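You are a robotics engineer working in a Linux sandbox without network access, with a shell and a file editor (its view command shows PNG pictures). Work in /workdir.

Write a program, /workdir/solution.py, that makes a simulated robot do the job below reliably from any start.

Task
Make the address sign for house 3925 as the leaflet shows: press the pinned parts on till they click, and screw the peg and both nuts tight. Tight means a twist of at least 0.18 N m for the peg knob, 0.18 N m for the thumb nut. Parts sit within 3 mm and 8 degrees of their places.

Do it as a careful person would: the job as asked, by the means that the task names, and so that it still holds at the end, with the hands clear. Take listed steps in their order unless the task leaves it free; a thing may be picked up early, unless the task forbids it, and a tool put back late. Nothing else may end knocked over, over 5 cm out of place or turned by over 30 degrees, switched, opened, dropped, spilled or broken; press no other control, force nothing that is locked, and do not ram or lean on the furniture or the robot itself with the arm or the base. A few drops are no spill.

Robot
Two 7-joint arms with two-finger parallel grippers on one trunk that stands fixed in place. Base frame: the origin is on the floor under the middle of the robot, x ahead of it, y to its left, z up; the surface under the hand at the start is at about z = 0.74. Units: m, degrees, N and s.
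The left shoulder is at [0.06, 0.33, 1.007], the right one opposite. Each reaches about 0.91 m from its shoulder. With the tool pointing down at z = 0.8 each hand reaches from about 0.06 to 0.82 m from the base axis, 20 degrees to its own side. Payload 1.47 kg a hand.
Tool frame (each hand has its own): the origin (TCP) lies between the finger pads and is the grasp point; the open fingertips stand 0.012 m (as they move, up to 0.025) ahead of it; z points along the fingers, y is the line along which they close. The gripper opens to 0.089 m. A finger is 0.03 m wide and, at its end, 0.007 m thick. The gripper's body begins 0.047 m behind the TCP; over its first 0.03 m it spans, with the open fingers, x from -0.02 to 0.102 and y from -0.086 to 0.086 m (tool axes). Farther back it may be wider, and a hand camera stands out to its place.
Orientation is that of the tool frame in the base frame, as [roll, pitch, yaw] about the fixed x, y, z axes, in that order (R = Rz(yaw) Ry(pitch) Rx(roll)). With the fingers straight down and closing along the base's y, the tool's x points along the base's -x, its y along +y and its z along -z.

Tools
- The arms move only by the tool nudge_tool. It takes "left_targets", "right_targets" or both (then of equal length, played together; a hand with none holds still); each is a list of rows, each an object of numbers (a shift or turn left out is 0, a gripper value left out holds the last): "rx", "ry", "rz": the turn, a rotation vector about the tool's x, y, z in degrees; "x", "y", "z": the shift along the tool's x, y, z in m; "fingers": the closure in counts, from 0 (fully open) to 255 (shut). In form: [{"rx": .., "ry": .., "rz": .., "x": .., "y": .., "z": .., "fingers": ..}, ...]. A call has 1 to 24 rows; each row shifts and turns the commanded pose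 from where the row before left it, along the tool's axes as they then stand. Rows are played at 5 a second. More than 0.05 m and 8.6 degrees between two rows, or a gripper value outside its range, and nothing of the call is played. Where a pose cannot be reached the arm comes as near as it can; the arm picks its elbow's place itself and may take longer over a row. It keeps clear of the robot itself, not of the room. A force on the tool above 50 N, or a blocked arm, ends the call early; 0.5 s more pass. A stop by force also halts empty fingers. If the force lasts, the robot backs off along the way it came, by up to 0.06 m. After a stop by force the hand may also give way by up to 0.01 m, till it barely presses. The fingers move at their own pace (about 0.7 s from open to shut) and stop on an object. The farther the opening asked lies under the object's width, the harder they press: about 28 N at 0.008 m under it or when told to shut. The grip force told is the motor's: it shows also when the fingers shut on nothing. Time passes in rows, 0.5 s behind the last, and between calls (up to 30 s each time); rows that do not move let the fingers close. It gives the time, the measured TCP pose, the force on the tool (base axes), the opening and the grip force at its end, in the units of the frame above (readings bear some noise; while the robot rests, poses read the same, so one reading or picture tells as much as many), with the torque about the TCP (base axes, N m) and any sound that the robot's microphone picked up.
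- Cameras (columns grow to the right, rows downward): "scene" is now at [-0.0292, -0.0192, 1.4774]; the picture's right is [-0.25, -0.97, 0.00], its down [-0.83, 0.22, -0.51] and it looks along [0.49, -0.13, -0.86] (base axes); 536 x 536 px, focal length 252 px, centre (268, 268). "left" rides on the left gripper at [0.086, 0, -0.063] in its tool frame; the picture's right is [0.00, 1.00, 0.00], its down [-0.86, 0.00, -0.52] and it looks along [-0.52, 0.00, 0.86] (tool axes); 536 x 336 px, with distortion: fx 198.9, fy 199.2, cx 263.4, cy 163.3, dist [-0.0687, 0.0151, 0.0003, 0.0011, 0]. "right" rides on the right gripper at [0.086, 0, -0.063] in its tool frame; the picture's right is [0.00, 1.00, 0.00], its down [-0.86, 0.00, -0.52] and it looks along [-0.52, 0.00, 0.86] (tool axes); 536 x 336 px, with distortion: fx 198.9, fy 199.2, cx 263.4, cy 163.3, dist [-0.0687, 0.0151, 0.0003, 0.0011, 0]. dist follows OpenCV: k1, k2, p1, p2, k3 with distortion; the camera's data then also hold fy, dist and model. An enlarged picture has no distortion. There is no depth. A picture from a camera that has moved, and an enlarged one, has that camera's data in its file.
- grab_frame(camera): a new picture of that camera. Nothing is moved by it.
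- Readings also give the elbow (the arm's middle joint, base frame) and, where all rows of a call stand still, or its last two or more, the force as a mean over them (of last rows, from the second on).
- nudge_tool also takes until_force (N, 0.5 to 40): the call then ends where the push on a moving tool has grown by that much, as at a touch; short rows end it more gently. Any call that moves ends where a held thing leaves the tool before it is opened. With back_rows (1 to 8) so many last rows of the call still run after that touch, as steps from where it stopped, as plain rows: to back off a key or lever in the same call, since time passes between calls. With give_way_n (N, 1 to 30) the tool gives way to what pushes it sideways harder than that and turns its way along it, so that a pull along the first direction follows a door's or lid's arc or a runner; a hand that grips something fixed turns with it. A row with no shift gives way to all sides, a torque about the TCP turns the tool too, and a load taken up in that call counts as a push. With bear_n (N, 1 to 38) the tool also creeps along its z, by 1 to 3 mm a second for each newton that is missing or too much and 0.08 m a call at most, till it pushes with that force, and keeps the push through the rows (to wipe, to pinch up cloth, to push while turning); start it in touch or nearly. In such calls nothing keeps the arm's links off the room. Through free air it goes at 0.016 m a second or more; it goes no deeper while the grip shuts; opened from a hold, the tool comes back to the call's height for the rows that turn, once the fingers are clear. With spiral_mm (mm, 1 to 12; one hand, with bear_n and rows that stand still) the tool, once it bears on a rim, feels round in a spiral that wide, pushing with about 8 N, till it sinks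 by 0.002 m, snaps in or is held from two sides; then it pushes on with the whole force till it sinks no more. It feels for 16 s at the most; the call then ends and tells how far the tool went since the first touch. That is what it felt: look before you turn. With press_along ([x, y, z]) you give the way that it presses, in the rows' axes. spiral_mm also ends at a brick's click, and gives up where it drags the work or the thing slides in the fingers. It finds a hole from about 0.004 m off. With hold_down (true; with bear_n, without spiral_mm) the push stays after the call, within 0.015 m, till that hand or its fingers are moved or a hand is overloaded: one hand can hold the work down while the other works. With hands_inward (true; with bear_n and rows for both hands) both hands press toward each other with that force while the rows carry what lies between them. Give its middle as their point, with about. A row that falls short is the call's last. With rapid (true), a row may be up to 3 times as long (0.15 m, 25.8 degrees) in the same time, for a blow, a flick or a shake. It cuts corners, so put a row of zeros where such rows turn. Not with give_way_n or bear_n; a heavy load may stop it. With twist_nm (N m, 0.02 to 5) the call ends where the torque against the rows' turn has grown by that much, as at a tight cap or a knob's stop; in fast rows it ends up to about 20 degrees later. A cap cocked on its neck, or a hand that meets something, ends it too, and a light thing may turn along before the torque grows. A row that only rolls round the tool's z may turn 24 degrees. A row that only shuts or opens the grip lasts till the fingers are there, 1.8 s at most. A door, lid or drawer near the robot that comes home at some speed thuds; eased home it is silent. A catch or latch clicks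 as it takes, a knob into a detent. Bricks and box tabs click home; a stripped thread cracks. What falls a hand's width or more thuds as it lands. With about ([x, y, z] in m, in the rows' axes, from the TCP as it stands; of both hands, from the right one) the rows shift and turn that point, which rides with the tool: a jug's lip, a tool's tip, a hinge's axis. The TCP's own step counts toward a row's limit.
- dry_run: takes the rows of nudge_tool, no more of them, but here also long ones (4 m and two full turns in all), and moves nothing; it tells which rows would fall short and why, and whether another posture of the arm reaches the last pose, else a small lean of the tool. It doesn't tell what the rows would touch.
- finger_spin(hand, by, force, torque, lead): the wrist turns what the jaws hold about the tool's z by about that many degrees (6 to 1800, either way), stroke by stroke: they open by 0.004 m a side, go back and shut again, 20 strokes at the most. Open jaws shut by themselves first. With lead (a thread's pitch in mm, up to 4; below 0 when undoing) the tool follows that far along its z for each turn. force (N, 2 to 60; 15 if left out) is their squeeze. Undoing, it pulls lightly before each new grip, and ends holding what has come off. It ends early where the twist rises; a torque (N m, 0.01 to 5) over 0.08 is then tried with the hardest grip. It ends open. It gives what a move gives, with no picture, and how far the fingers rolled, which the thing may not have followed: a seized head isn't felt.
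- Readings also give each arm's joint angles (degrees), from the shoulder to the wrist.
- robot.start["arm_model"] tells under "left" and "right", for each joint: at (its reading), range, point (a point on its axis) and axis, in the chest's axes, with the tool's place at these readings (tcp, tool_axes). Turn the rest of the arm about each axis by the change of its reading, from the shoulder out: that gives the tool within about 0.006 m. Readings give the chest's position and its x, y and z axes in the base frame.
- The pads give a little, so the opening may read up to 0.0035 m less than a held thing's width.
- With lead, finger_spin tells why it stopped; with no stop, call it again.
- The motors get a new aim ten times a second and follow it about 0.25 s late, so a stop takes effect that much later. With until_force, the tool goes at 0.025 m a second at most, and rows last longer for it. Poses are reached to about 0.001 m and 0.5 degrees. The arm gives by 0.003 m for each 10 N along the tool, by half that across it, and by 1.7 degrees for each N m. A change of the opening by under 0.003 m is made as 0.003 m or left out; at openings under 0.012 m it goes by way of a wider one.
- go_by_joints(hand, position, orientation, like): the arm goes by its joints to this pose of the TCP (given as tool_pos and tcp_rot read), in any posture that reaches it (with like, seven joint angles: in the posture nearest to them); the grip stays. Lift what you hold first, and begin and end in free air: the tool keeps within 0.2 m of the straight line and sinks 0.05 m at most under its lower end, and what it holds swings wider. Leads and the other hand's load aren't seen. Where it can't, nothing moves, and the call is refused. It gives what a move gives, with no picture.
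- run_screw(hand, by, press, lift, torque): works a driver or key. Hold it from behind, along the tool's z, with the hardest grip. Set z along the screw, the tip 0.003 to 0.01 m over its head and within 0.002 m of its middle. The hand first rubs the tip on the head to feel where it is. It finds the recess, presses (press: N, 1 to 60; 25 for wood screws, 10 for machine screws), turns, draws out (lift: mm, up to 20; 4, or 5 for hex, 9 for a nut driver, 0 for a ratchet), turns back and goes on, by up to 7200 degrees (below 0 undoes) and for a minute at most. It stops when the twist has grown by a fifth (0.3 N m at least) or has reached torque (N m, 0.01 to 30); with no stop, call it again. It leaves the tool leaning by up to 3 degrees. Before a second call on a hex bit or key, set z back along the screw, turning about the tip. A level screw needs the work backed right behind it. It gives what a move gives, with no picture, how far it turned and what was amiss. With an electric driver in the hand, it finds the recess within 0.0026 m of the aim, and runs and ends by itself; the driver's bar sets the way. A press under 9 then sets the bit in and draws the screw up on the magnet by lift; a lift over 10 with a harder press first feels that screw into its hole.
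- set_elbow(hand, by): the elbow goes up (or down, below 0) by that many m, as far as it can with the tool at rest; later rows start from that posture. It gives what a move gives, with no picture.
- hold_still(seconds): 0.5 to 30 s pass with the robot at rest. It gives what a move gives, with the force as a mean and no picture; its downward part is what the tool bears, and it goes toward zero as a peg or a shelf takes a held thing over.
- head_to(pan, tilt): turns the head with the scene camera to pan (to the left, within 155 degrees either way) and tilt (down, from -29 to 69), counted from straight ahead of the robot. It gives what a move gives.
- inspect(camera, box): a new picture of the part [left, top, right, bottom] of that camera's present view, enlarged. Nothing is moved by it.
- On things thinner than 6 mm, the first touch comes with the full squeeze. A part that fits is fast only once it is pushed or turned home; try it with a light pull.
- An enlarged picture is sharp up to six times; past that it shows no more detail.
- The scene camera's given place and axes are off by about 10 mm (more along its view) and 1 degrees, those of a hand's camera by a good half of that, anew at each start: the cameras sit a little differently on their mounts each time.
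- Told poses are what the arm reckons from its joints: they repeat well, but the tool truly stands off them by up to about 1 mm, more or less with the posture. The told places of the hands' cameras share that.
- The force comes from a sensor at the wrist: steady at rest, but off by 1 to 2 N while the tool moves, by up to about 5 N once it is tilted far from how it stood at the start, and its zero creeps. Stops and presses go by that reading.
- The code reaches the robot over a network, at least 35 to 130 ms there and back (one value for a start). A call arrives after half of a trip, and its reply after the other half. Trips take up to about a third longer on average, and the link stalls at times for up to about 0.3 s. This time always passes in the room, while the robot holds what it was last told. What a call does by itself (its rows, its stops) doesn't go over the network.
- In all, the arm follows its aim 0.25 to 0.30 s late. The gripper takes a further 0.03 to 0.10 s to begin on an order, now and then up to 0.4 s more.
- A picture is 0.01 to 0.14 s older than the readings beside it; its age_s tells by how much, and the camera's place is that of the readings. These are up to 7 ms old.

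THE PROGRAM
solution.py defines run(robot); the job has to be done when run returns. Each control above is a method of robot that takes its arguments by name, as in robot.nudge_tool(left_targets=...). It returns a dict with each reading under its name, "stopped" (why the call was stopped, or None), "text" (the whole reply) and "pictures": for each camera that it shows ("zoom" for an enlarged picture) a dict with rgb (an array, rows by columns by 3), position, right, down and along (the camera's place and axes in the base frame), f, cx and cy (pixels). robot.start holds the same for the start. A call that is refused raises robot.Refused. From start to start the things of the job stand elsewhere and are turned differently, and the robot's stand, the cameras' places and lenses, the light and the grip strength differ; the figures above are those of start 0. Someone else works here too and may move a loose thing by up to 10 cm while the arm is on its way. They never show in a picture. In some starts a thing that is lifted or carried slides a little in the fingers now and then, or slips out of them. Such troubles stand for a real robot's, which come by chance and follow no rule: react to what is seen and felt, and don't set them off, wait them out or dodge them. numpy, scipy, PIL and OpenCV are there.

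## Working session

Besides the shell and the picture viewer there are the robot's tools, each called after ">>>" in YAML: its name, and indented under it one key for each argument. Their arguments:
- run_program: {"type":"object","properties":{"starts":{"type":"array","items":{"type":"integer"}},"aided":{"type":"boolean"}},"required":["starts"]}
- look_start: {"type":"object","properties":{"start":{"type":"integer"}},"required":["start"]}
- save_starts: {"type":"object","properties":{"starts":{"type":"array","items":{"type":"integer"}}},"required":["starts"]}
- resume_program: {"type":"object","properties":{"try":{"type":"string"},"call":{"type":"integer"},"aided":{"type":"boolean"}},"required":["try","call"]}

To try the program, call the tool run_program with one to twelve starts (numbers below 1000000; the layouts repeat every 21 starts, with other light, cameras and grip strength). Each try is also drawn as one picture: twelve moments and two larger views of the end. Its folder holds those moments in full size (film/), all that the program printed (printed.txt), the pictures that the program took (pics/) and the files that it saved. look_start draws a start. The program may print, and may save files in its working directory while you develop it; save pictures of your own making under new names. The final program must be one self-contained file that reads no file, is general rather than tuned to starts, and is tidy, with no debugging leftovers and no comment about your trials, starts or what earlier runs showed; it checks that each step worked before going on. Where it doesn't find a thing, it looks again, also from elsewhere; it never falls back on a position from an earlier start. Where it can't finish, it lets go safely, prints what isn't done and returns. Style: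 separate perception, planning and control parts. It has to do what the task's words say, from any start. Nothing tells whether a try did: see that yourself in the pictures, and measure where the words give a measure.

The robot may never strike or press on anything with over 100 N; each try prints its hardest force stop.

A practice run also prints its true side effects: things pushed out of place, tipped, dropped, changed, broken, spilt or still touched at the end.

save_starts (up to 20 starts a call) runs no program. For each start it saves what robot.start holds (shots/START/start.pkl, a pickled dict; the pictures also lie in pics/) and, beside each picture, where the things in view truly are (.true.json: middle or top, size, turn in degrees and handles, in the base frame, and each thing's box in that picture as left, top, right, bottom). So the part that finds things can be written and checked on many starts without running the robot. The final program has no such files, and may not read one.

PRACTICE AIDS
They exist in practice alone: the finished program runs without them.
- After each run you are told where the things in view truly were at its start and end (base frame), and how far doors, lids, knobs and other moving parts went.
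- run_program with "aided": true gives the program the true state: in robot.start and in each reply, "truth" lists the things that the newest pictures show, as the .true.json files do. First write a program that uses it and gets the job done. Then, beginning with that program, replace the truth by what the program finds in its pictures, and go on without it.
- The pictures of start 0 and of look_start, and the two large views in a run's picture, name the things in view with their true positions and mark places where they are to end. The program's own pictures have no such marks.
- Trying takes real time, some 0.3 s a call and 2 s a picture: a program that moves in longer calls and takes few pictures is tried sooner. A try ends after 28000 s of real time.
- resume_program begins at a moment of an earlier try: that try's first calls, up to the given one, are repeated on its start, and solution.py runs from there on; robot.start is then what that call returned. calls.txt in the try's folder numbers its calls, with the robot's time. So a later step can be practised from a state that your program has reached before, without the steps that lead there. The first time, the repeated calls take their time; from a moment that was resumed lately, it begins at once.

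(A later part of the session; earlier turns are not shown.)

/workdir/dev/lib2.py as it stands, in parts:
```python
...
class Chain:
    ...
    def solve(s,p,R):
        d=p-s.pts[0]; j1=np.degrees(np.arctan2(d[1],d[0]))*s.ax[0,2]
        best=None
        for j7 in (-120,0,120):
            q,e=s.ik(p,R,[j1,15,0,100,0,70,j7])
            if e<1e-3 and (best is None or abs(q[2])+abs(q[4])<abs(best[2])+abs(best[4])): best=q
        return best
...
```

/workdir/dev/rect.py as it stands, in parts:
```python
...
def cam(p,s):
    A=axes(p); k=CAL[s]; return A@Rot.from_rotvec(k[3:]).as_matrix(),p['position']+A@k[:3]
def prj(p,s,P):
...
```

View /workdir/dev/m.png

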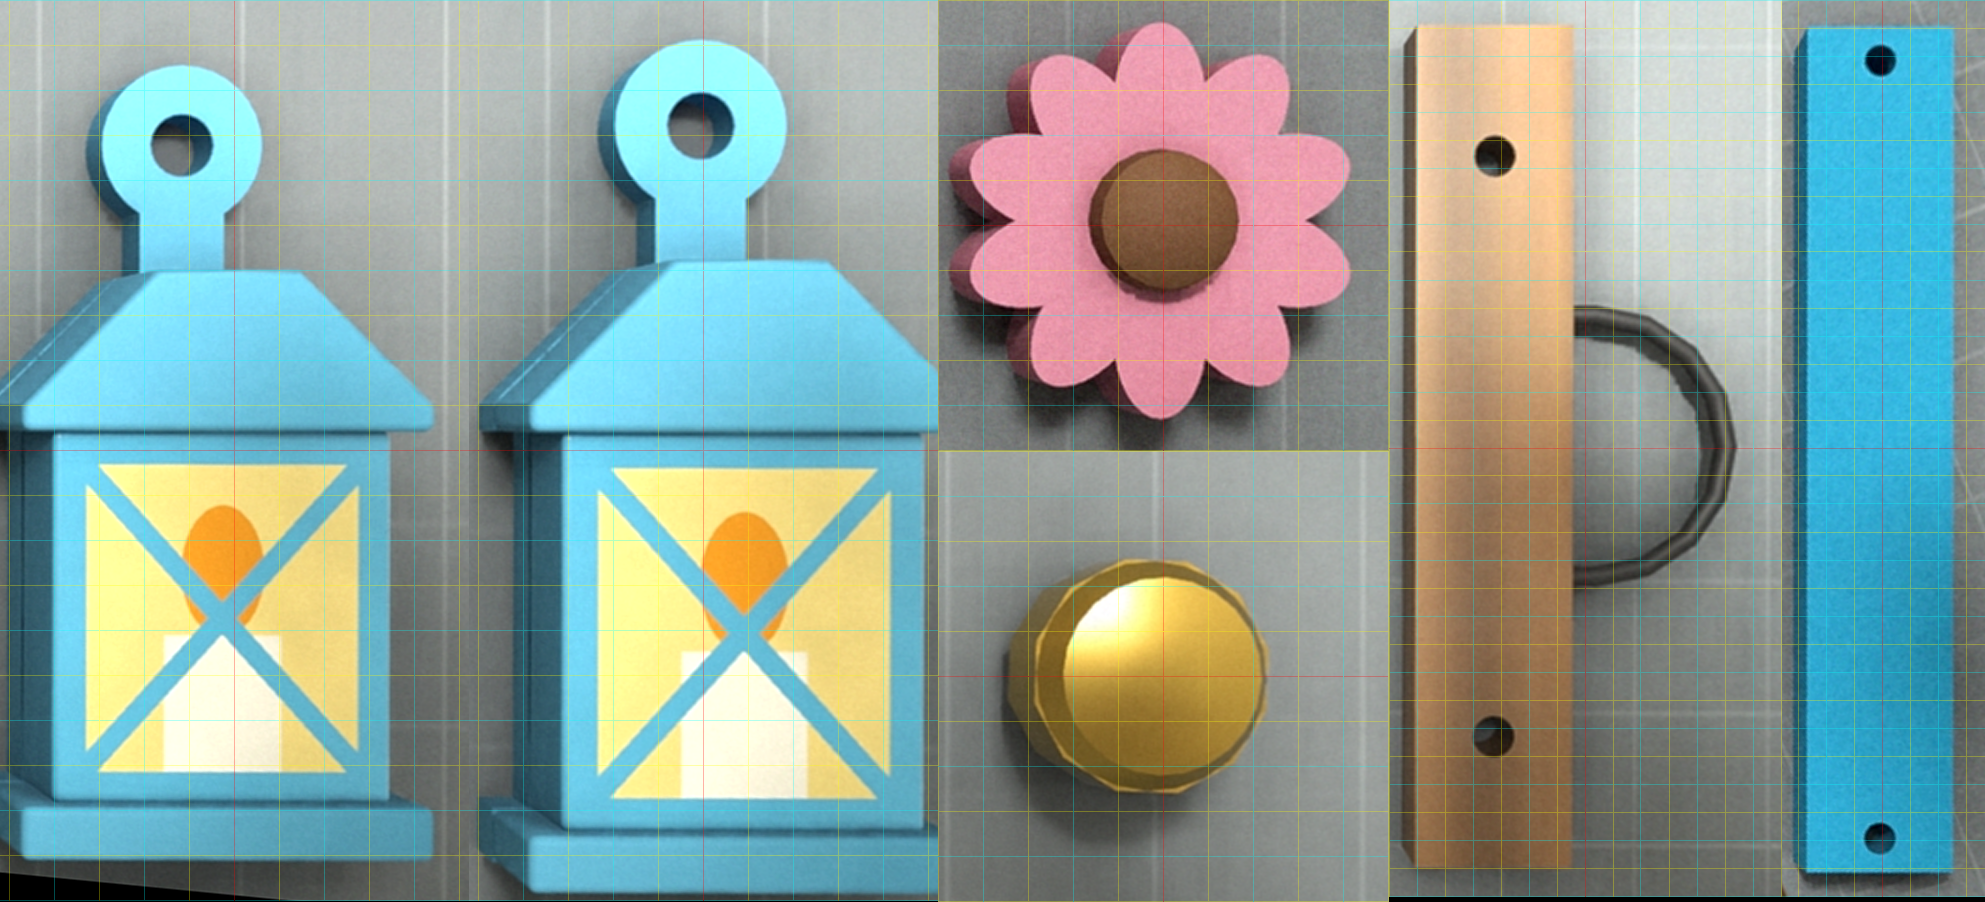

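```bash
mkdir -p /workdir/src; cd /workdir/src
cat > 00_head.py <<'E'
"""Builds the address sign for house 3925, step by step as its leaflet shows.

The file has five parts: geometry, the kit (shapes and places), perception, planning and
control. Poses are 4x4 matrices in the base frame, in metres; the kit is drawn in millimetres.
"""
from dataclasses import dataclass, field

import cv2
import numpy as np
from scipy.spatial.transform import Rotation

MM = 0.001
UP = np.array([0.0, 0.0, 1.0])


# ======================================================================================
# Geometry
# ======================================================================================

def pose(position=(0, 0, 0), axes=None):
    out = np.eye(4)
    out[:3, 3] = position
    if axes is not None:
        out[:3, :3] = axes
    return out


def shift(x=0.0, y=0.0, z=0.0):
    return pose((x, y, z))


def turn(axis, degrees):
    return pose(axes=Rotation.from_euler(axis, degrees, degrees=True).as_matrix())


def inverse(frame):
    return pose(-frame[:3, :3].T @ frame[:3, 3], frame[:3, :3].T)


def apply(frame, points):
    return np.asarray(points) @ frame[:3, :3].T + frame[:3, 3]


def unit(vectors):
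    return vectors / np.maximum(np.linalg.norm(vectors, axis=-1, keepdims=True), 1e-12)


def moved(frame, step):
    """The frame shifted by step[:3] and turned about its origin by step[3:], in outer axes."""
    return pose(frame[:3, 3] + step[:3], Rotation.from_rotvec(step[3:]).as_matrix() @ frame[:3, :3])


def difference(frame, other):
    """The step with which moved() takes `other` to `frame`."""
    spin = Rotation.from_matrix(frame[:3, :3] @ other[:3, :3].T).as_rotvec()
    return np.r_[frame[:3, 3] - other[:3, 3], spin]


def apart(frame, other):
    """Distance (m) and angle (degrees) between two frames."""
    step = difference(frame, other)
    return np.linalg.norm(step[:3]), np.degrees(np.linalg.norm(step[3:]))


def tilt_of(frame):
    return np.degrees(np.arccos(np.clip(frame[2, 2], -1, 1)))


def heading_of(frame):
    return np.degrees(np.arctan2(frame[1, 0] - frame[0, 1], frame[0, 0] + frame[1, 1]))


def level(position, heading):
    return shift(*position) @ turn('z', heading)


def spread(across, height, lean, spin):
    """Standard deviations for the six components of a step; lean and spin in degrees."""
    return np.r_[across, across, height, np.radians([lean, lean, spin])]


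E
cat > 10_shape.py <<'E'
# ======================================================================================
# The kit: shapes of the parts and their places on the plank
# ======================================================================================

def arc(x, y, rx, ry, start, end):
    count = int(abs(end - start) / 12) + 2
    angles = np.radians(np.linspace(start, end, count))
    return [(x + rx * np.cos(a), y + ry * np.sin(a)) for a in angles]


def circle(x, y, radius):
    return arc(x, y, radius, radius, 0, 360)[:-1]


def rectangle(x0, y0, x1, y1):
    return [(x0, y0), (x1, y0), (x1, y1), (x0, y1)]


def mirrored(right_half):
    return right_half + [(-x, y) for x, y in reversed(right_half)]


@dataclass
class Solid:
    """Outlines stacked at rising heights. A hollow one is cut out of the solids before it."""
    outlines: list
    heights: list
    hollow: bool = False
    coloured: bool = True

    def rings(self):
        rings = np.array([np.c_[outline, np.full(len(outline), z)]
                          for outline, z in zip(self.outlines, self.heights)], float)
        x, y = rings[0, :, 0], rings[0, :, 1]
        anticlockwise = x @ np.roll(y, -1) > y @ np.roll(x, -1)
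        return rings if anticlockwise != self.hollow else rings[:, ::-1]


def slab(outline, bottom, top, **kind):
    return Solid([outline, outline], [bottom, top], **kind)


def bore(x, y, radius, top):
    return slab(circle(x, y, radius), 0, top, hollow=True)


def turned(x, y, profile, **kind):
    return Solid([circle(x, y, r) for r, _ in profile], [z for _, z in profile], **kind)


def pin(x, y, foot, length, radius=2.4):
    profile = [(radius, foot), (radius, foot + length - 1.7), (radius - 1.3, foot + length)]
    return turned(x, y, profile, coloured=False)


class Shape:
    """A part as perception and planning need it: edge samples, skin samples and a filled grid.

    The origin lies in the underside. `marks` are flat printed outlines as (outline, height).
    """

    def __init__(self, solids, marks=(), step=1.5, cell=0.4):
        corners = np.concatenate([solid.rings().reshape(-1, 3) for solid in solids])
        self.low, self.high = corners.min(0) * MM, corners.max(0) * MM
        self.middle = (self.low + self.high) / 2
        self.radius = np.linalg.norm(self.high - self.low) / 2
        self.cell = cell * MM
        self.origin = self.low - 2 * self.cell
        self.grid = self._fill(solids)
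        self._trace(solids, marks, step)
        self.skin, self.skin_normals = self._cover(max(step, 2.0) * MM)

    def _fill(self, solids):
        size = np.ceil((self.high - self.origin) / self.cell).astype(int) + 3
        grid = np.zeros(size[::-1], np.uint8)
        for solid in solids:
            rings = (solid.rings() * MM - self.origin) / self.cell
            levels = rings[:, 0, 2]
            for layer in range(int(np.ceil(levels[0] - 0.01)), int(levels[-1] + 0.01) + 1):
                at = np.interp(layer, levels, np.arange(len(levels)))
                lower = min(int(at), len(levels) - 2)
                ring = rings[lower] + (at - lower) * (rings[lower + 1] - rings[lower])
                value = 0 if solid.hollow else 1 if solid.coloured else 2
                cv2.fillPoly(grid[layer], [np.round(ring[:, :2] * 16).astype(np.int32)], value, shift=4)
        return grid

    def matter(self, points):
        """0 in the air, 1 in the part's own colour and 2 in other material."""
        index = np.rint((points - self.origin) / self.cell).astype(np.int32)
        index = np.clip(index, 0, np.array(self.grid.shape[::-1]) - 1)
        return self.grid[index[..., 2], index[..., 1], index[..., 0]]

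    def _trace(self, solids, marks, step):
        """Samples all edges, each with its direction and the normals of its two faces."""
        samples = []

        def along_ring(ring, below, above):
            sides = np.roll(ring, -1, 0) - ring
            ends = np.cumsum(np.linalg.norm(sides, axis=1))
            count = max(int(ends[-1] / step), 16)
            at = (np.arange(count) + 0.5) * ends[-1] / count
            i = np.searchsorted(ends, at)
            way = unit(sides[i])
            points = ring[i] + sides[i] - way * (ends[i] - at)[:, None]
            samples.append(np.c_[points, way, below[i], above[i]])

        for solid in solids:
            rings = solid.rings()
            caps = np.tile(UP, (rings.shape[1], 1))
            walls = unit(np.cross(np.roll(rings[:-1], -1, 1) - rings[:-1], np.diff(rings, axis=0)))
            faces = [-caps, *walls, caps]
            for k, ring in enumerate(rings):
                along_ring(ring, faces[k], faces[k + 1])
            for lower, upper, wall in zip(rings, rings[1:], walls):
                count = max(int((upper[0, 2] - lower[0, 2]) / min(step, 2.0)), 1)
                for share in (np.arange(count) + 0.5) / count:
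                    samples.append(np.c_[lower + share * (upper - lower), unit(upper - lower),
                                         np.roll(wall, 1, 0), wall])
        samples = np.concatenate(samples)
        samples[:, :3] *= MM
        sharp = np.sum(samples[:, 6:9] * samples[:, 9:], 1) < 0.8
        angles = (np.arange(16) + 0.5) * np.pi / 8
        across = np.cross(samples[:, 3:6], samples[:, 6:9])
        around = samples[:, None, :3] + 3 * self.cell * (
            np.cos(angles)[:, None] * samples[:, None, 6:9] + np.sin(angles)[:, None] * across[:, None])
        buried = (self.matter(around) > 0).mean(1)
        square = np.abs(np.sum(samples[:, 6:9] * samples[:, 9:], 1)) < 0.3
        real = (buried < 0.95) & ~(square & (buried > 0.44) & (buried < 0.66))
        samples, sharp = [samples[real]], [sharp[real]]
        for outline, height in marks:
            flat = np.tile(UP, (len(outline), 1))
            along_ring(np.c_[outline, np.full(len(outline), height)], flat, flat)
            samples[-1][:, :3] *= MM
            sharp.append(np.ones(len(samples[-1]), bool))
        self.edges, self.ways, self.normals_a, self.normals_b = np.hsplit(np.concatenate(samples), 4)
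        self.sharp = np.concatenate(sharp)

    def _cover(self, spacing):
        """Evenly spread points of the surface, with their outward directions."""
        stride = max(int(spacing / self.cell), 1)
        filled = (self.grid > 0).astype(np.int8)
        points, normals = [], []
        for axis in range(3):
            start = np.full(3, stride // 2)
            steps = np.full(3, stride)
            start[axis], steps[axis] = 0, 1
            change = np.diff(filled[tuple(slice(a, None, b) for a, b in zip(start, steps))], axis=axis)
            index = np.argwhere(change)
            sign = -change[tuple(index.T)]
            index = index * steps + start
            index[:, axis] += sign < 0
            points.append(index[:, ::-1] * self.cell + self.origin)
            normals.append(np.outer(sign, np.eye(3)[2 - axis]))
        return np.concatenate(points), np.concatenate(normals)

    def hides(self, points, eye):
        """Which of the points this shape hides from the eye, all in its own frame."""
        rays = unit(eye - points)
        with np.errstate(divide='ignore', invalid='ignore'):
            bounds = np.array([(self.low - points) / rays, (self.high - points) / rays])
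        enter = np.maximum(np.nanmax(bounds.min(0), 1), 0)
        leave = np.nanmin(bounds.max(0), 1)
        crossing = np.flatnonzero(enter < leave)
        hidden = np.zeros(len(points), bool)
        if len(crossing):
            depths = np.linspace(enter[crossing], leave[crossing], 40).T
            probes = points[crossing, None] + depths[..., None] * rays[crossing, None]
            hidden[crossing] = self.matter(probes).any(1)
        return hidden


E
cat > 11_kit.py <<'E'
def digit_shape(outline, *openings):
    cuts = [slab(opening, 0, 10.4, hollow=True) for opening in openings]
    return Shape([slab(outline, 0, 10.4), *cuts, bore(0, 25, 2.8, 10.4), bore(0, -25, 2.8, 10.4)])


def digit_shapes():
    three = (arc(0, -11.9, 20.7, 19.9, -157, 41) + arc(0, 13.1, 19.2, 18.6, -35, 157)
             + arc(0, 13.1, 5.7, 5.2, 168, -90) + [(-5.1, 7.8), (-5.1, -5.7)]
             + arc(0, -11.9, 7.2, 6.3, 90, -166))
    nine = (arc(0, -11.5, 20.7, 20.2, -150, 0) + arc(0, 10.6, 20.7, 21.2, 0, 290)
            + arc(0, -11.5, 7.2, 6.7, 0, -156))
    two = (rectangle(-18.6, -31.8, 20.1, -18.2)[:3] + [(0.8, -18.2)] + arc(0, 11, 20.2, 20.8, -41, 169)
           + arc(0, 11, 6.7, 7.2, 173, -38) + [(-18.6, -16.7)])
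    five = (arc(0, -9.4, 21.3, 22.3, -153, 103) + [(-4.4, 18.3), (17, 18.3), (17, 31.7), (-17.4, 31.7),
                                                   (-19.3, -2.6), (-7.1, -3.4)]
            + arc(0, -9.4, 7.7, 8.6, 145, -160))
    return {'three': digit_shape(three), 'two': digit_shape(two), 'five': digit_shape(five),
            'nine': digit_shape(nine, arc(0, 10.6, 7.2, 7.7, 0, 360)[:-1])}


def daisy_shape():
    petal = np.array(arc(0, 13.5, 5.1, 8.5, 13, 167)[:-1:2])
    outline = np.concatenate([petal @ turn('z', 36 * k)[:2, :2].T for k in range(10)])
    return Shape([slab(outline, 0, 9.2), turned(0, 0, [(8, 9.2), (8, 11.5), (5, 14.2)], coloured=False)], step=1.2)


def knob_shape(stem):
    head = [(13.1, stem), (13.1, stem + 10), (11, stem + 12.6), (4, stem + 13.8)]
    return Shape([turned(0, 0, [(7.5, 0), (7.5, stem)]), turned(0, 0, head)], step=1.0)


def lantern_shape():
    """Its origin is the middle of the window, over the pin; the eye lies 55 mm above that."""
    roof = mirrored([(22.8, 21.1), (22.8, 23.7), (8, 39)])
    eye = [(5, 38), *arc(0, 55, 9.5, 9.5, -58, 238), (-5, 38)]
    panes = [[(-13.8, 17.3), (0, 2), (13.8, 17.3)], [(-15.3, 15), (-15.3, -14.6), (-1.8, 0.2)],
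             [(13.8, -16.9), (0, -1.6), (-13.8, -16.9)], [(15.3, -14.6), (15.3, 15), (1.8, 0.2)]]
    return Shape([slab(eye, 0, 6), bore(0, 55, 3.7, 6), slab(rectangle(-18.9, -21, 18.9, 22), 0, 18.3),
                  slab(roof, 0, 19.8), slab(rectangle(-22.8, -26.5, 22.8, -20.5), 0, 19.8)],
                 marks=[(pane, 18.3) for pane in panes])


def batten_shape():
    loop = arc(0, 19.5, 25.4, 25.4, -14, 194) + arc(0, 19.5, 21.6, 21.6, 196, -16)
    return Shape([slab(loop, 3.8, 6.2, coloured=False), slab(rectangle(-75.3, -14, 75.3, 14), 0, 10),
                  bore(-52, 0, 3.6, 10), bore(52, 0, 3.6, 10)], step=2.0)


def slat_shape():
    return Shape([slab(rectangle(-75.4, -13, 75.4, 13), 0, 9), bore(-69.5, 0, 2.8, 9), bore(69.5, 0, 2.8, 9)],
                 step=2.0)


def frame_shape(half=75.4, wide=36, high=56, floor=7, side=12, wall=9, pin_x=69.5, pin_y=22, pin_h=8):
    walls = mirrored([(half, -wide), (half, wide), (half - side, wide), (half - side, wall - wide)])
    pins = [pin(x, y, high, pin_h) for x in (-pin_x, pin_x) for y in (-pin_y, pin_y)]
    return Shape([*pins, slab(rectangle(-half, -wide, half, wide), 0, floor), slab(walls, floor, high),
                  bore(-40, 0, 2.8, floor), bore(40, 0, 2.8, floor)], step=3.0, cell=0.5)


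def plank_shape(top=12, wide=75.4, long=305, short=3.6, middle=6.6, tall=10, peg_y=243, stud_y=289, peg_h=12.5,
                stud_h=16):
    pins = [pin(x, y, top, middle) for x, y in [(-40, -269), (40, -269), (-49, -187), (49, -187), (0, -170)]]
    pins += [pin(0, y + end, top, tall) for y in (-104, -30, 44, 118) for end in (-25, 25)]
    studs = [turned(x, y, [(3, top), (3, top + length - 1), (2, top + length)], coloured=False)
             for x, y, length in [(0, peg_y, peg_h), (-52, stud_y, stud_h), (52, stud_y, stud_h)]]
    return Shape([*pins, pin(0, 188, top, short), *studs, slab(rectangle(-wide, -long, wide, long), 0, top)],
                 step=6.0, cell=0.6)


E
cat > 20_view.py <<'E'
# ======================================================================================
# Perception
# ======================================================================================

class View:
    """An undistorted picture, with the camera's pose as it was told and as it truly is.

    `blinds` are boxes that stand in front of the camera, as (frame, low corner, high corner).
    """

    def __init__(self, picture, correction=np.eye(4), blinds=()):
        self.rgb = np.asarray(picture['rgb'])[..., :3]
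        axes = np.array([picture['right'], picture['down'], picture['along']], float).T
        self.told = pose(picture['position'], Rotation.from_matrix(axes).as_matrix())
        self.camera = self.told @ correction
        self.focal = float(picture['f'])
        self.centre = np.array([picture['cx'], picture['cy']], float) - 0.5
        self.size = np.array(self.rgb.shape[1::-1])
        self.blinds = blinds
        self.tones = cv2.GaussianBlur(np.log(self.rgb.astype(np.float32) + 12), (0, 0), 0.8)
        slope = cv2.Sobel(self.tones, cv2.CV_32F, 1, 0, scale=1 / 8)
        self.grain = max(float(np.median(np.linalg.norm(slope, axis=2))), 0.002)
        self.cache = {}

    @property
    def eye(self):
        return self.camera[:3, 3]

    def project(self, points):
        local = (points - self.eye) @ self.camera[:3, :3]
        return self.centre + self.focal * local[..., :2] / np.maximum(local[..., 2:], 1e-3)

    def onto(self, pixels, height):
        """Where the pixels' rays meet the level plane at that height."""
        flat = (np.asarray(pixels, float) - self.centre) / self.focal
        rays = np.concatenate([flat, np.ones_like(flat[..., :1])], -1) @ self.camera[:3, :3].T
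        return self.eye + rays * (height - self.eye[2]) / np.minimum(rays[..., 2:], -0.05)

    def scale(self, point):
        """Pixels per metre at the point."""
        return self.focal / max((point - self.eye) @ self.camera[:3, 2], 0.02)

    def sees(self, points):
        pixels = self.project(points)
        seen = np.all((pixels > 3) & (pixels < self.size - 4), -1)
        for frame, low, high in self.blinds:
            eye, ends = apply(inverse(frame), self.eye), apply(inverse(frame), points)
            with np.errstate(divide='ignore', invalid='ignore'):
                bounds = np.array([(low - eye) / (ends - eye), (high - eye) / (ends - eye)])
            enter, leave = bounds.min(0).max(-1), bounds.max(0).min(-1)
            seen &= ~((enter < leave) & (enter < 1) & (leave > 0))
        return seen

    def edge_field(self, blur):
        """How clearly an edge runs at each pixel, and which way, as a vector of twice its angle."""
        blur = 2 ** (np.round(2 * np.log2(max(blur, 0.7))) / 2)
        if blur not in self.cache:
            gx, gy = (cv2.Sobel(self.tones, cv2.CV_32F, *order, scale=1 / 8) for order in ((1, 0), (0, 1)))
            xx, yy, xy = np.sum(gx * gx, 2), np.sum(gy * gy, 2), np.sum(gx * gy, 2)
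            doubled = np.dstack([xx - yy, 2 * xy]) / (xx + yy + (5 * self.grain + 0.02) ** 2)[..., None]
            self.cache[blur] = cv2.GaussianBlur(doubled, (0, 0), blur) * np.hypot(1, blur / 1.3)
        return self.cache[blur]


def sample(image, pixels):
    """The image's values at pixel positions of any leading shape (rows, columns, 2)."""
    return cv2.remap(image, pixels.astype(np.float32), None, cv2.INTER_LINEAR, borderMode=cv2.BORDER_REPLICATE)


def unhidden(points, view, others):
    seen = view.sees(points)
    for shape, frame in others:
        back = inverse(frame)
        seen[seen] = ~shape.hides(apply(back, points[seen]), apply(back, view.eye))
    return seen


def visible_edges(shape, frame, view, others=()):
    """Indices of the shape's edge samples that show in the view as a crease or an outline."""
    eye = apply(inverse(frame), view.eye)
    rays = unit(eye - shape.edges)
    facing_a, facing_b = np.sum(rays * shape.normals_a, 1), np.sum(rays * shape.normals_b, 1)
    index = np.flatnonzero((facing_a * facing_b < 0) | (shape.sharp & (np.maximum(facing_a, facing_b) > 0)))
    index = index[unhidden(apply(frame, shape.edges[index]), view, others)]
    outward = np.where((facing_a > facing_b)[index, None], shape.normals_a[index], shape.normals_b[index])
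    lifted = shape.edges[index] + shape.cell * (1.5 * outward + rays[index])
    return index[~shape.hides(lifted, eye)]


@dataclass
class Matches:
    """Edge samples of a shape, their normals in the picture and their offsets to the edges seen."""
    points: np.ndarray
    normals: np.ndarray
    offsets: np.ndarray
    weights: np.ndarray

    def slopes(self, view, pivot):
        """The change of each sample's pixel position along its normal per step about the pivot."""
        local = (self.points - view.eye) @ view.camera[:3, :3]
        inward = np.c_[self.normals, -np.sum(self.normals * local[:, :2], 1) / local[:, 2]]
        pull = (inward * view.focal / local[:, 2:]) @ view.camera[:3, :3].T
        return np.c_[pull, np.cross(self.points - pivot, pull)]


def match_edges(shape, frame, view, reach, index):
    """Searches up to `reach` metres to both sides of each sample for an edge in the picture."""
    points = apply(frame, shape.edges[index])
    if not len(points):
        return Matches(points, np.zeros((0, 2)), np.zeros(0), np.zeros(0))
    pixels = view.project(points)
    ways = unit(view.project(points + 0.1 * MM * shape.ways[index] @ frame[:3, :3].T) - pixels)
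    normals = ways[:, ::-1] * [-1, 1]
    reach = max(reach * view.scale(points.mean(0)), 1.5)
    offsets = np.arange(-np.ceil(reach) - 1.5, np.ceil(reach) + 1.6, 0.5)
    line = pixels[:, None] + offsets[:, None] * normals[:, None]
    profile = sum(sample(view.tones, line + side * ways[:, None]) for side in (-1.2, 0, 1.2)) / 3
    strength = np.linalg.norm(profile[:, 2:] - profile[:, :-2], axis=2)
    before, peak, after = strength[:, :-2], strength[:, 1:-1], strength[:, 2:]
    offsets = offsets[2:-2]
    clear = peak ** 2 / (peak ** 2 + (3 * view.grain + 0.01) ** 2)
    merit = (peak > before) * (peak >= after) * clear * np.exp(-0.5 * (offsets / (0.7 * reach)) ** 2)
    rows, best = np.arange(len(points)), merit.argmax(1)
    before, peak, after = before[rows, best], peak[rows, best], after[rows, best]
    found = offsets[best] + 0.25 * np.clip((after - before) / np.maximum(2 * peak - before - after, 1e-9), -1, 1)
    weights = (merit[rows, best] > 0) * clear[rows, best] / (1 + (found / (0.4 * reach)) ** 2) ** 2
    return Matches(points, normals, found, weights)


def refine(shape, frame, views, slack, others=(), reaches=(2.0, 1.2, 0.7, 0.45), anchor=None):
    """Fits the shape's edges to the views; `slack` tells how far it may stray from the anchor."""
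    anchor = frame if anchor is None else anchor
    for reach in reaches:
        visible = [visible_edges(shape, frame, view, others) for view in views]
        for _ in range(3):
            normal = np.diag(1 / slack ** 2)
            target = normal @ difference(anchor, frame)
            for view, index in zip(views, visible):
                matches = match_edges(shape, frame, view, reach * MM, index)
                slopes = matches.slopes(view, frame[:3, 3])
                weighted = slopes.T * matches.weights / 4
                normal, target = normal + weighted @ slopes, target + weighted @ matches.offsets
            frame = moved(frame, np.linalg.solve(normal, target))
    return frame


def edge_share(shape, frame, views, others=()):
    """The share of the edges due in the views that are found there, and the number due."""
    weights = np.concatenate([
        match_edges(shape, frame, view, 1.2 * MM, visible_edges(shape, frame, view, others)).weights
        for view in views])
    return weights.sum() / max(len(weights), 40), len(weights)


E
cat > /workdir/dev/common.py <<'E'
import sys,glob,pickle,time,json
import numpy as np, cv2
from PIL import Image
np.set_printoptions(precision=4,suppress=True,linewidth=170)
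for f in sorted(glob.glob('/workdir/src/[0-8]*.py')): exec(compile(open(f).read(),f,'exec'),globals())
def draw(view,items,gain=1.0,sc=2,others=()):
    im=cv2.resize(np.clip(view.rgb*float(gain),0,255).astype(np.uint8),None,fx=sc,fy=sc,interpolation=cv2.INTER_CUBIC)
    for shape,T in items:
        idx=visible_edges(shape,T,view,others); m=match_edges(shape,T,view,1.2*MM,idx)
        for p,w in zip(view.project(m.points),m.weights):
            cv2.circle(im,tuple(np.round(((p+.5)*sc-.5)*16).astype(int).tolist()),16,(0,255,0) if w>0.4 else (255,0,0),-1,cv2.LINE_AA,4)
    return im
def tile(ims,cols,out='/workdir/dev/m.png'):
    h=max(i.shape[0] for i in ims);w=max(i.shape[1] for i in ims)
    W=np.zeros((h*((len(ims)+cols-1)//cols),w*cols,3),np.uint8)
    for k,i in enumerate(ims): W[(k//cols)*h:(k//cols)*h+i.shape[0],(k%cols)*w:(k%cols)*w+i.shape[1]]=i
    Image.fromarray(W).save(out)
def fmt(T): return '(%.4f %.4f %.4f) h%.1f t%.1f'%(*T[:3,3],heading_of(T),tilt_of(T))
CAL0={'L':np.array([3.7106,-3.5792,5.2648,-3.3152,-6.4756,8.0379])/1000,'R':np.array([-0.54,1.5435,0.9227,-7.7368,2.0413,-6.0455])/1000}
def V0(n,s,r='005'): return View(pickle.load(open(f'/workdir/runs/{r}_start0/{n}.pkl','rb')),moved(np.eye(4),CAL0[s]))
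E
cat > /workdir/dev/t1.py <<'E'
from common import *
t=time.time(); D=digit_shapes(); S=dict(D,daisy=daisy_shape(),nut=knob_shape(4),peg=knob_shape(18),lantern=lantern_shape(),batten=batten_shape(),slat=slat_shape(),frame=frame_shape()); print(time.time()-t,{k:(len(v.edges),len(v.skin)) for k,v in S.items()})
ims=[]
for n,s,x,y,h in [('three','L',.485,-.037,0),('nine','R',.485,-.231,0),('two','R',.485,-.134,0),('five','L',.485,.06,0),('daisy','R',.482,-.325,0),('nut','L',.419,-.066,0),('peg','L',.393,.05,0),('lantern','L',.49,.16,0),('batten','L',.395,.17,-90),('slat','R',.409,-.24,68)]:
    v=V0(n,s); t=time.time(); T=refine(S[n],level((x,y,.755),h),[v],spread(.01,.003,3,10 if n not in('nut','peg') else .1)); print(n,fmt(T),edge_share(S[n],T,[v]),round(v.grain,4),round(time.time()-t,2))
    ims.append(draw(v,[(S[n],T)],1.3,1))
vs=[V0(n,'R') for n in('frame','frame2','frame3')]
T=level((.58,-.592,.748),108)@turn('y',-8)
T=refine(S['frame'],T,vs,spread(.01,.01,10,10),reaches=(8,6,4,3,2,1.2,.7)); print(fmt(T),edge_share(S['frame'],T,vs))
ims+=[draw(v,[(S['frame'],T)],1.3,1) for v in vs[::2]]
tile(ims,3)
E
cd /workdir/dev; python3 t1.py
```

```text
0.15660309791564941 {'three': (1260, 1798), 'two': (1032, 1900), 'five': (1138, 1978), 'nine': (1302, 2034), 'daisy': (973, 1286), 'nut': (878, 732), 'peg': (1312, 956), 'lantern': (1091, 2826), 'batten': (964, 3860), 'slat': (680, 3126), 'frame': (1606, 6090)}
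three (0.4848 -0.0369 0.7554) h0.1 t0.5 (np.float64(0.787328759259001), 339) 0.006 0.04
nine (0.4844 -0.2308 0.7556) h0.3 t0.9 (np.float64(0.7500078061480975), 341) 0.0098 0.04
two (0.4844 -0.1339 0.7553) h0.1 t0.4 (np.float64(0.7683697425214), 334) 0.0106 0.04
five (0.4847 0.0602 0.7552) h-0.2 t0.3 (np.float64(0.8830011361288135), 359) 0.006 0.04
daisy (0.4814 -0.3245 0.7556) h0.1 t0.5 (np.float64(0.7859679447842574), 351) 0.0088 0.04
nut (0.4196 -0.0661 0.7525) h-0.0 t0.4 (np.float64(0.8535000715959868), 207) 0.0048 0.03
peg (0.3931 0.0497 0.7535) h0.0 t0.4 (np.float64(0.8232701583886869), 216) 0.0054 0.03
lantern (0.4893 0.1600 0.7555) h-0.3 t0.4 (np.float64(0.8274568974267351), 599) 0.0054 0.07
batten (0.3949 0.1704 0.7548) h-90.2 t0.8 (np.float64(0.8192456914525692), 437) 0.0058 0.04
slat (0.4084 -0.2402 0.7549) h68.0 t0.6 (np.float64(0.911482778896254), 305) 0.0103 0.03
(0.5823 -0.5885 0.7513) h108.5 t8.2 (np.float64(0.42799095179519525), 1892)
```

View /workdir/dev/m.png

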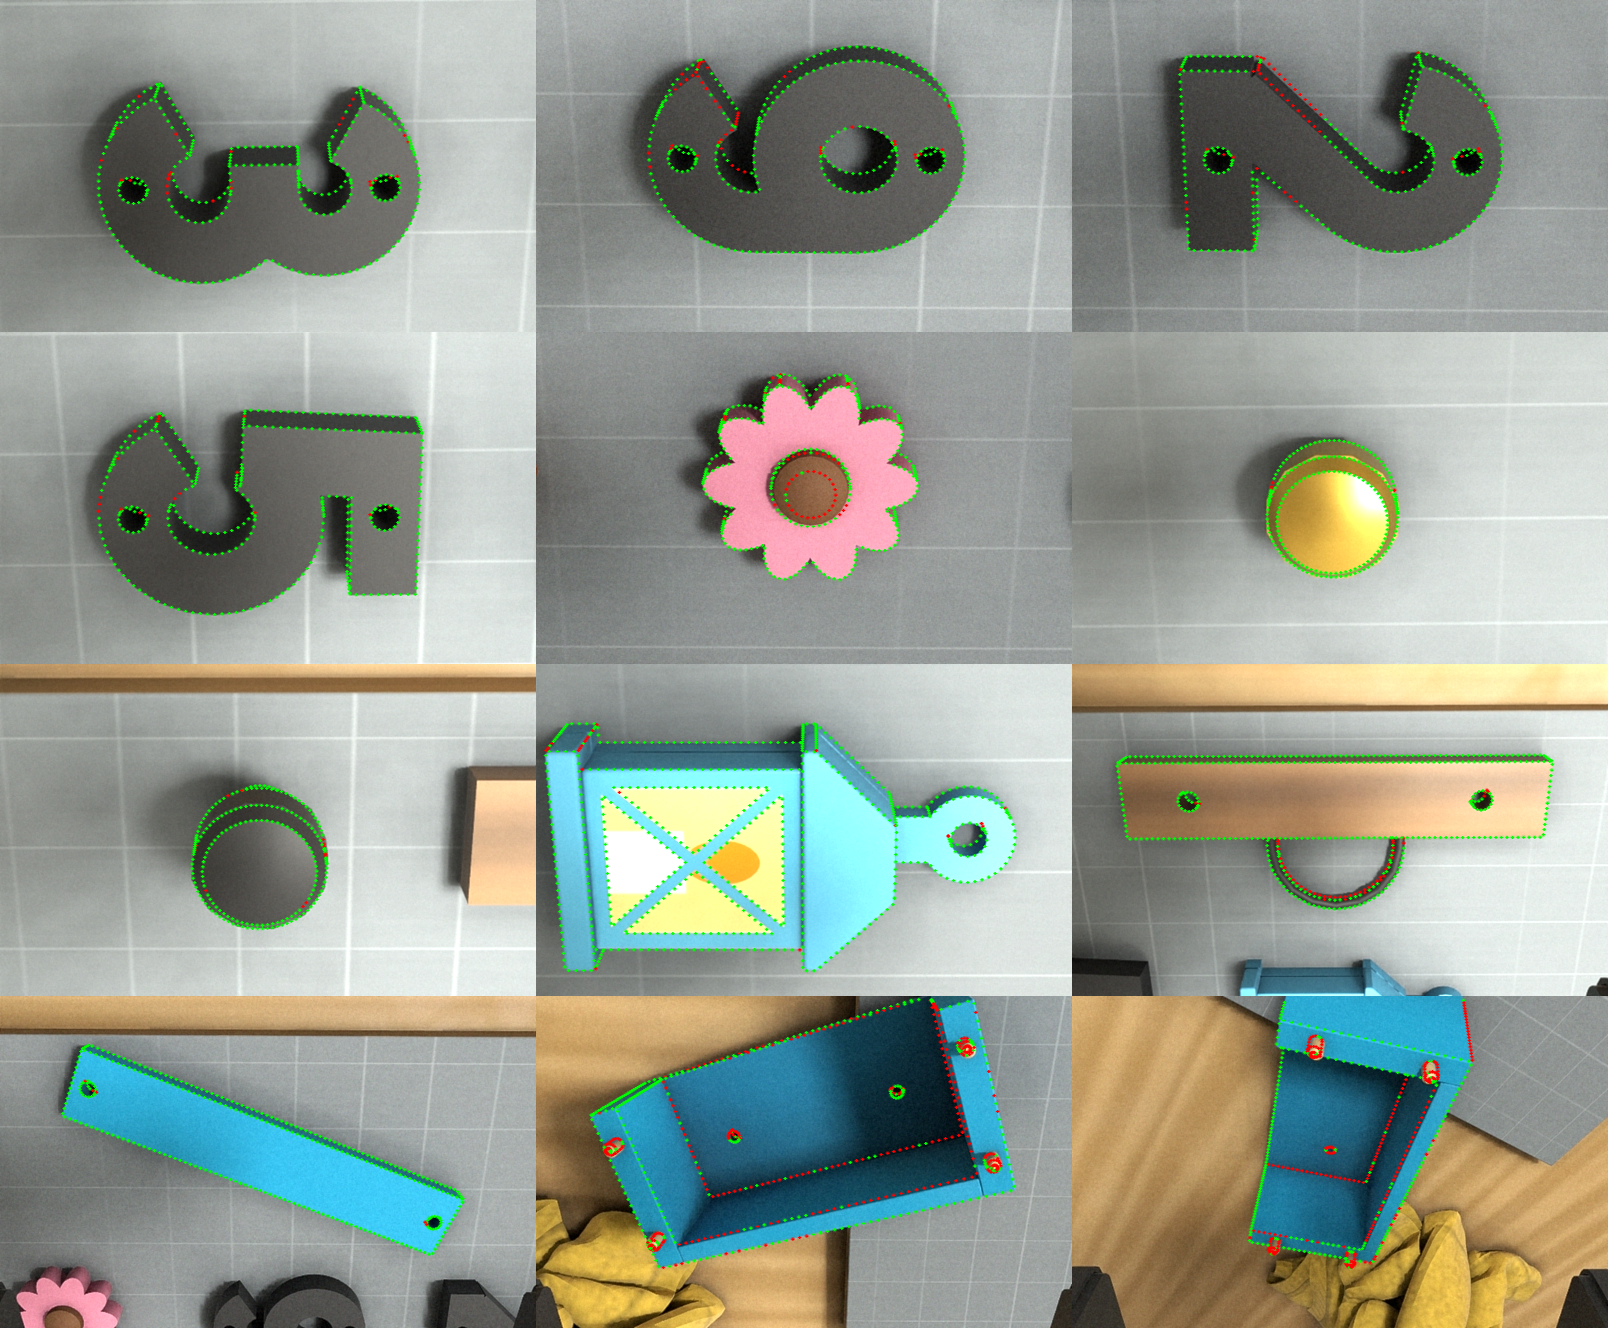

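```bash
cd /workdir/src; python3 - <<'E'
import re
s=open('10_shape.py').read()
s=s.replace("around = samples[:, None, :3] + 3 * self.cell","around = samples[:, None, :3] + 4 * self.cell").replace("(buried > 0.44) & (buried < 0.66)","(buried > 0.47) & (buried < 0.66)")
open('10_shape.py','w').write(s)
s=open('11_kit.py').read()
s=s.replace("arc(0, 11, 6.7, 7.2, 173, -38) + [(-18.6, -16.7)]","arc(0, 11, 6.7, 7.2, 173, -38) + [(-18.6, -17.3)]")
s=s.replace("turned(0, 0, [(8, 9.2), (8, 11.5), (5, 14.2)], coloured=False)","turned(0, 0, [(8, 9.2), (8, 11.5), (5, 13.6), (1, 14.2)], coloured=False)")
s=s.replace("head = [(13.1, stem), (13.1, stem + 10), (11, stem + 12.6), (4, stem + 13.8)]","head = [(13, stem), (13, stem + 10), (10.9, stem + 12.6), (4, stem + 13.8)]")
open('11_kit.py','w').write(s)
E
cat > /workdir/dev/t2.py <<'E'
from common import *
vs=[V0(n,'R') for n in('frame','frame2','frame3')]
T=level((.5823,-.5885,.7513),108.5)@turn('y',-8)
par=dict(half=75.4, wide=36, high=56, floor=7, side=12, wall=9, pin_x=69.5, pin_y=22, pin_h=8)
def sc(par,T,reach):
    S=frame_shape(**par); T=refine(S,T,vs,spread(.01,.01,10,10),reaches=(reach*2,reach))
    w=np.concatenate([match_edges(S,T,v,reach*MM,visible_edges(S,T,v)).weights for v in vs]); return w.mean(),T
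for d,reach in ((2,3),(1,2),(1,1.5),(.5,1),(.25,.7)):
    best,T=sc(par,T,reach)
    for k in par:
        for sg in (1,-1):
            while True:
                q=dict(par); q[k]+=sg*d; s,T2=sc(q,T,reach)
                if s>best+1e-4: best,T,par=s,T2,q
                else: break
    print(round(best,3),par,fmt(T))
S=frame_shape(**par); tile([draw(v,[(S,T)],1.3,2) for v in vs[::2]],2)
E
cd /workdir/dev; time python3 t2.py
```

```text
0.679 {'half': 75.4, 'wide': 36, 'high': 54, 'floor': 7, 'side': 12, 'wall': 13, 'pin_x': 69.5, 'pin_y': 22, 'pin_h': 8} (0.5821 -0.5886 0.7535) h108.7 t8.6
0.668 {'half': 75.4, 'wide': 36, 'high': 54, 'floor': 7, 'side': 12, 'wall': 11, 'pin_x': 69.5, 'pin_y': 21, 'pin_h': 9} (0.5821 -0.5885 0.7534) h108.6 t8.4
0.597 {'half': 75.4, 'wide': 36, 'high': 54, 'floor': 7, 'side': 12, 'wall': 11, 'pin_x': 69.5, 'pin_y': 21, 'pin_h': 9} (0.5821 -0.5885 0.7533) h108.6 t8.5
0.491 {'half': 75.4, 'wide': 36, 'high': 54, 'floor': 7, 'side': 12, 'wall': 10.5, 'pin_x': 69.5, 'pin_y': 21, 'pin_h': 9} (0.5821 -0.5885 0.7532) h108.6 t8.5
0.405 {'half': 75.65, 'wide': 36, 'high': 54.25, 'floor': 7, 'side': 12, 'wall': 10.25, 'pin_x': 69.5, 'pin_y': 21, 'pin_h': 9} (0.5821 -0.5885 0.7529) h108.6 t8.5
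real	0m16.408s
user	0m15.977s
sys	0m0.538s
```

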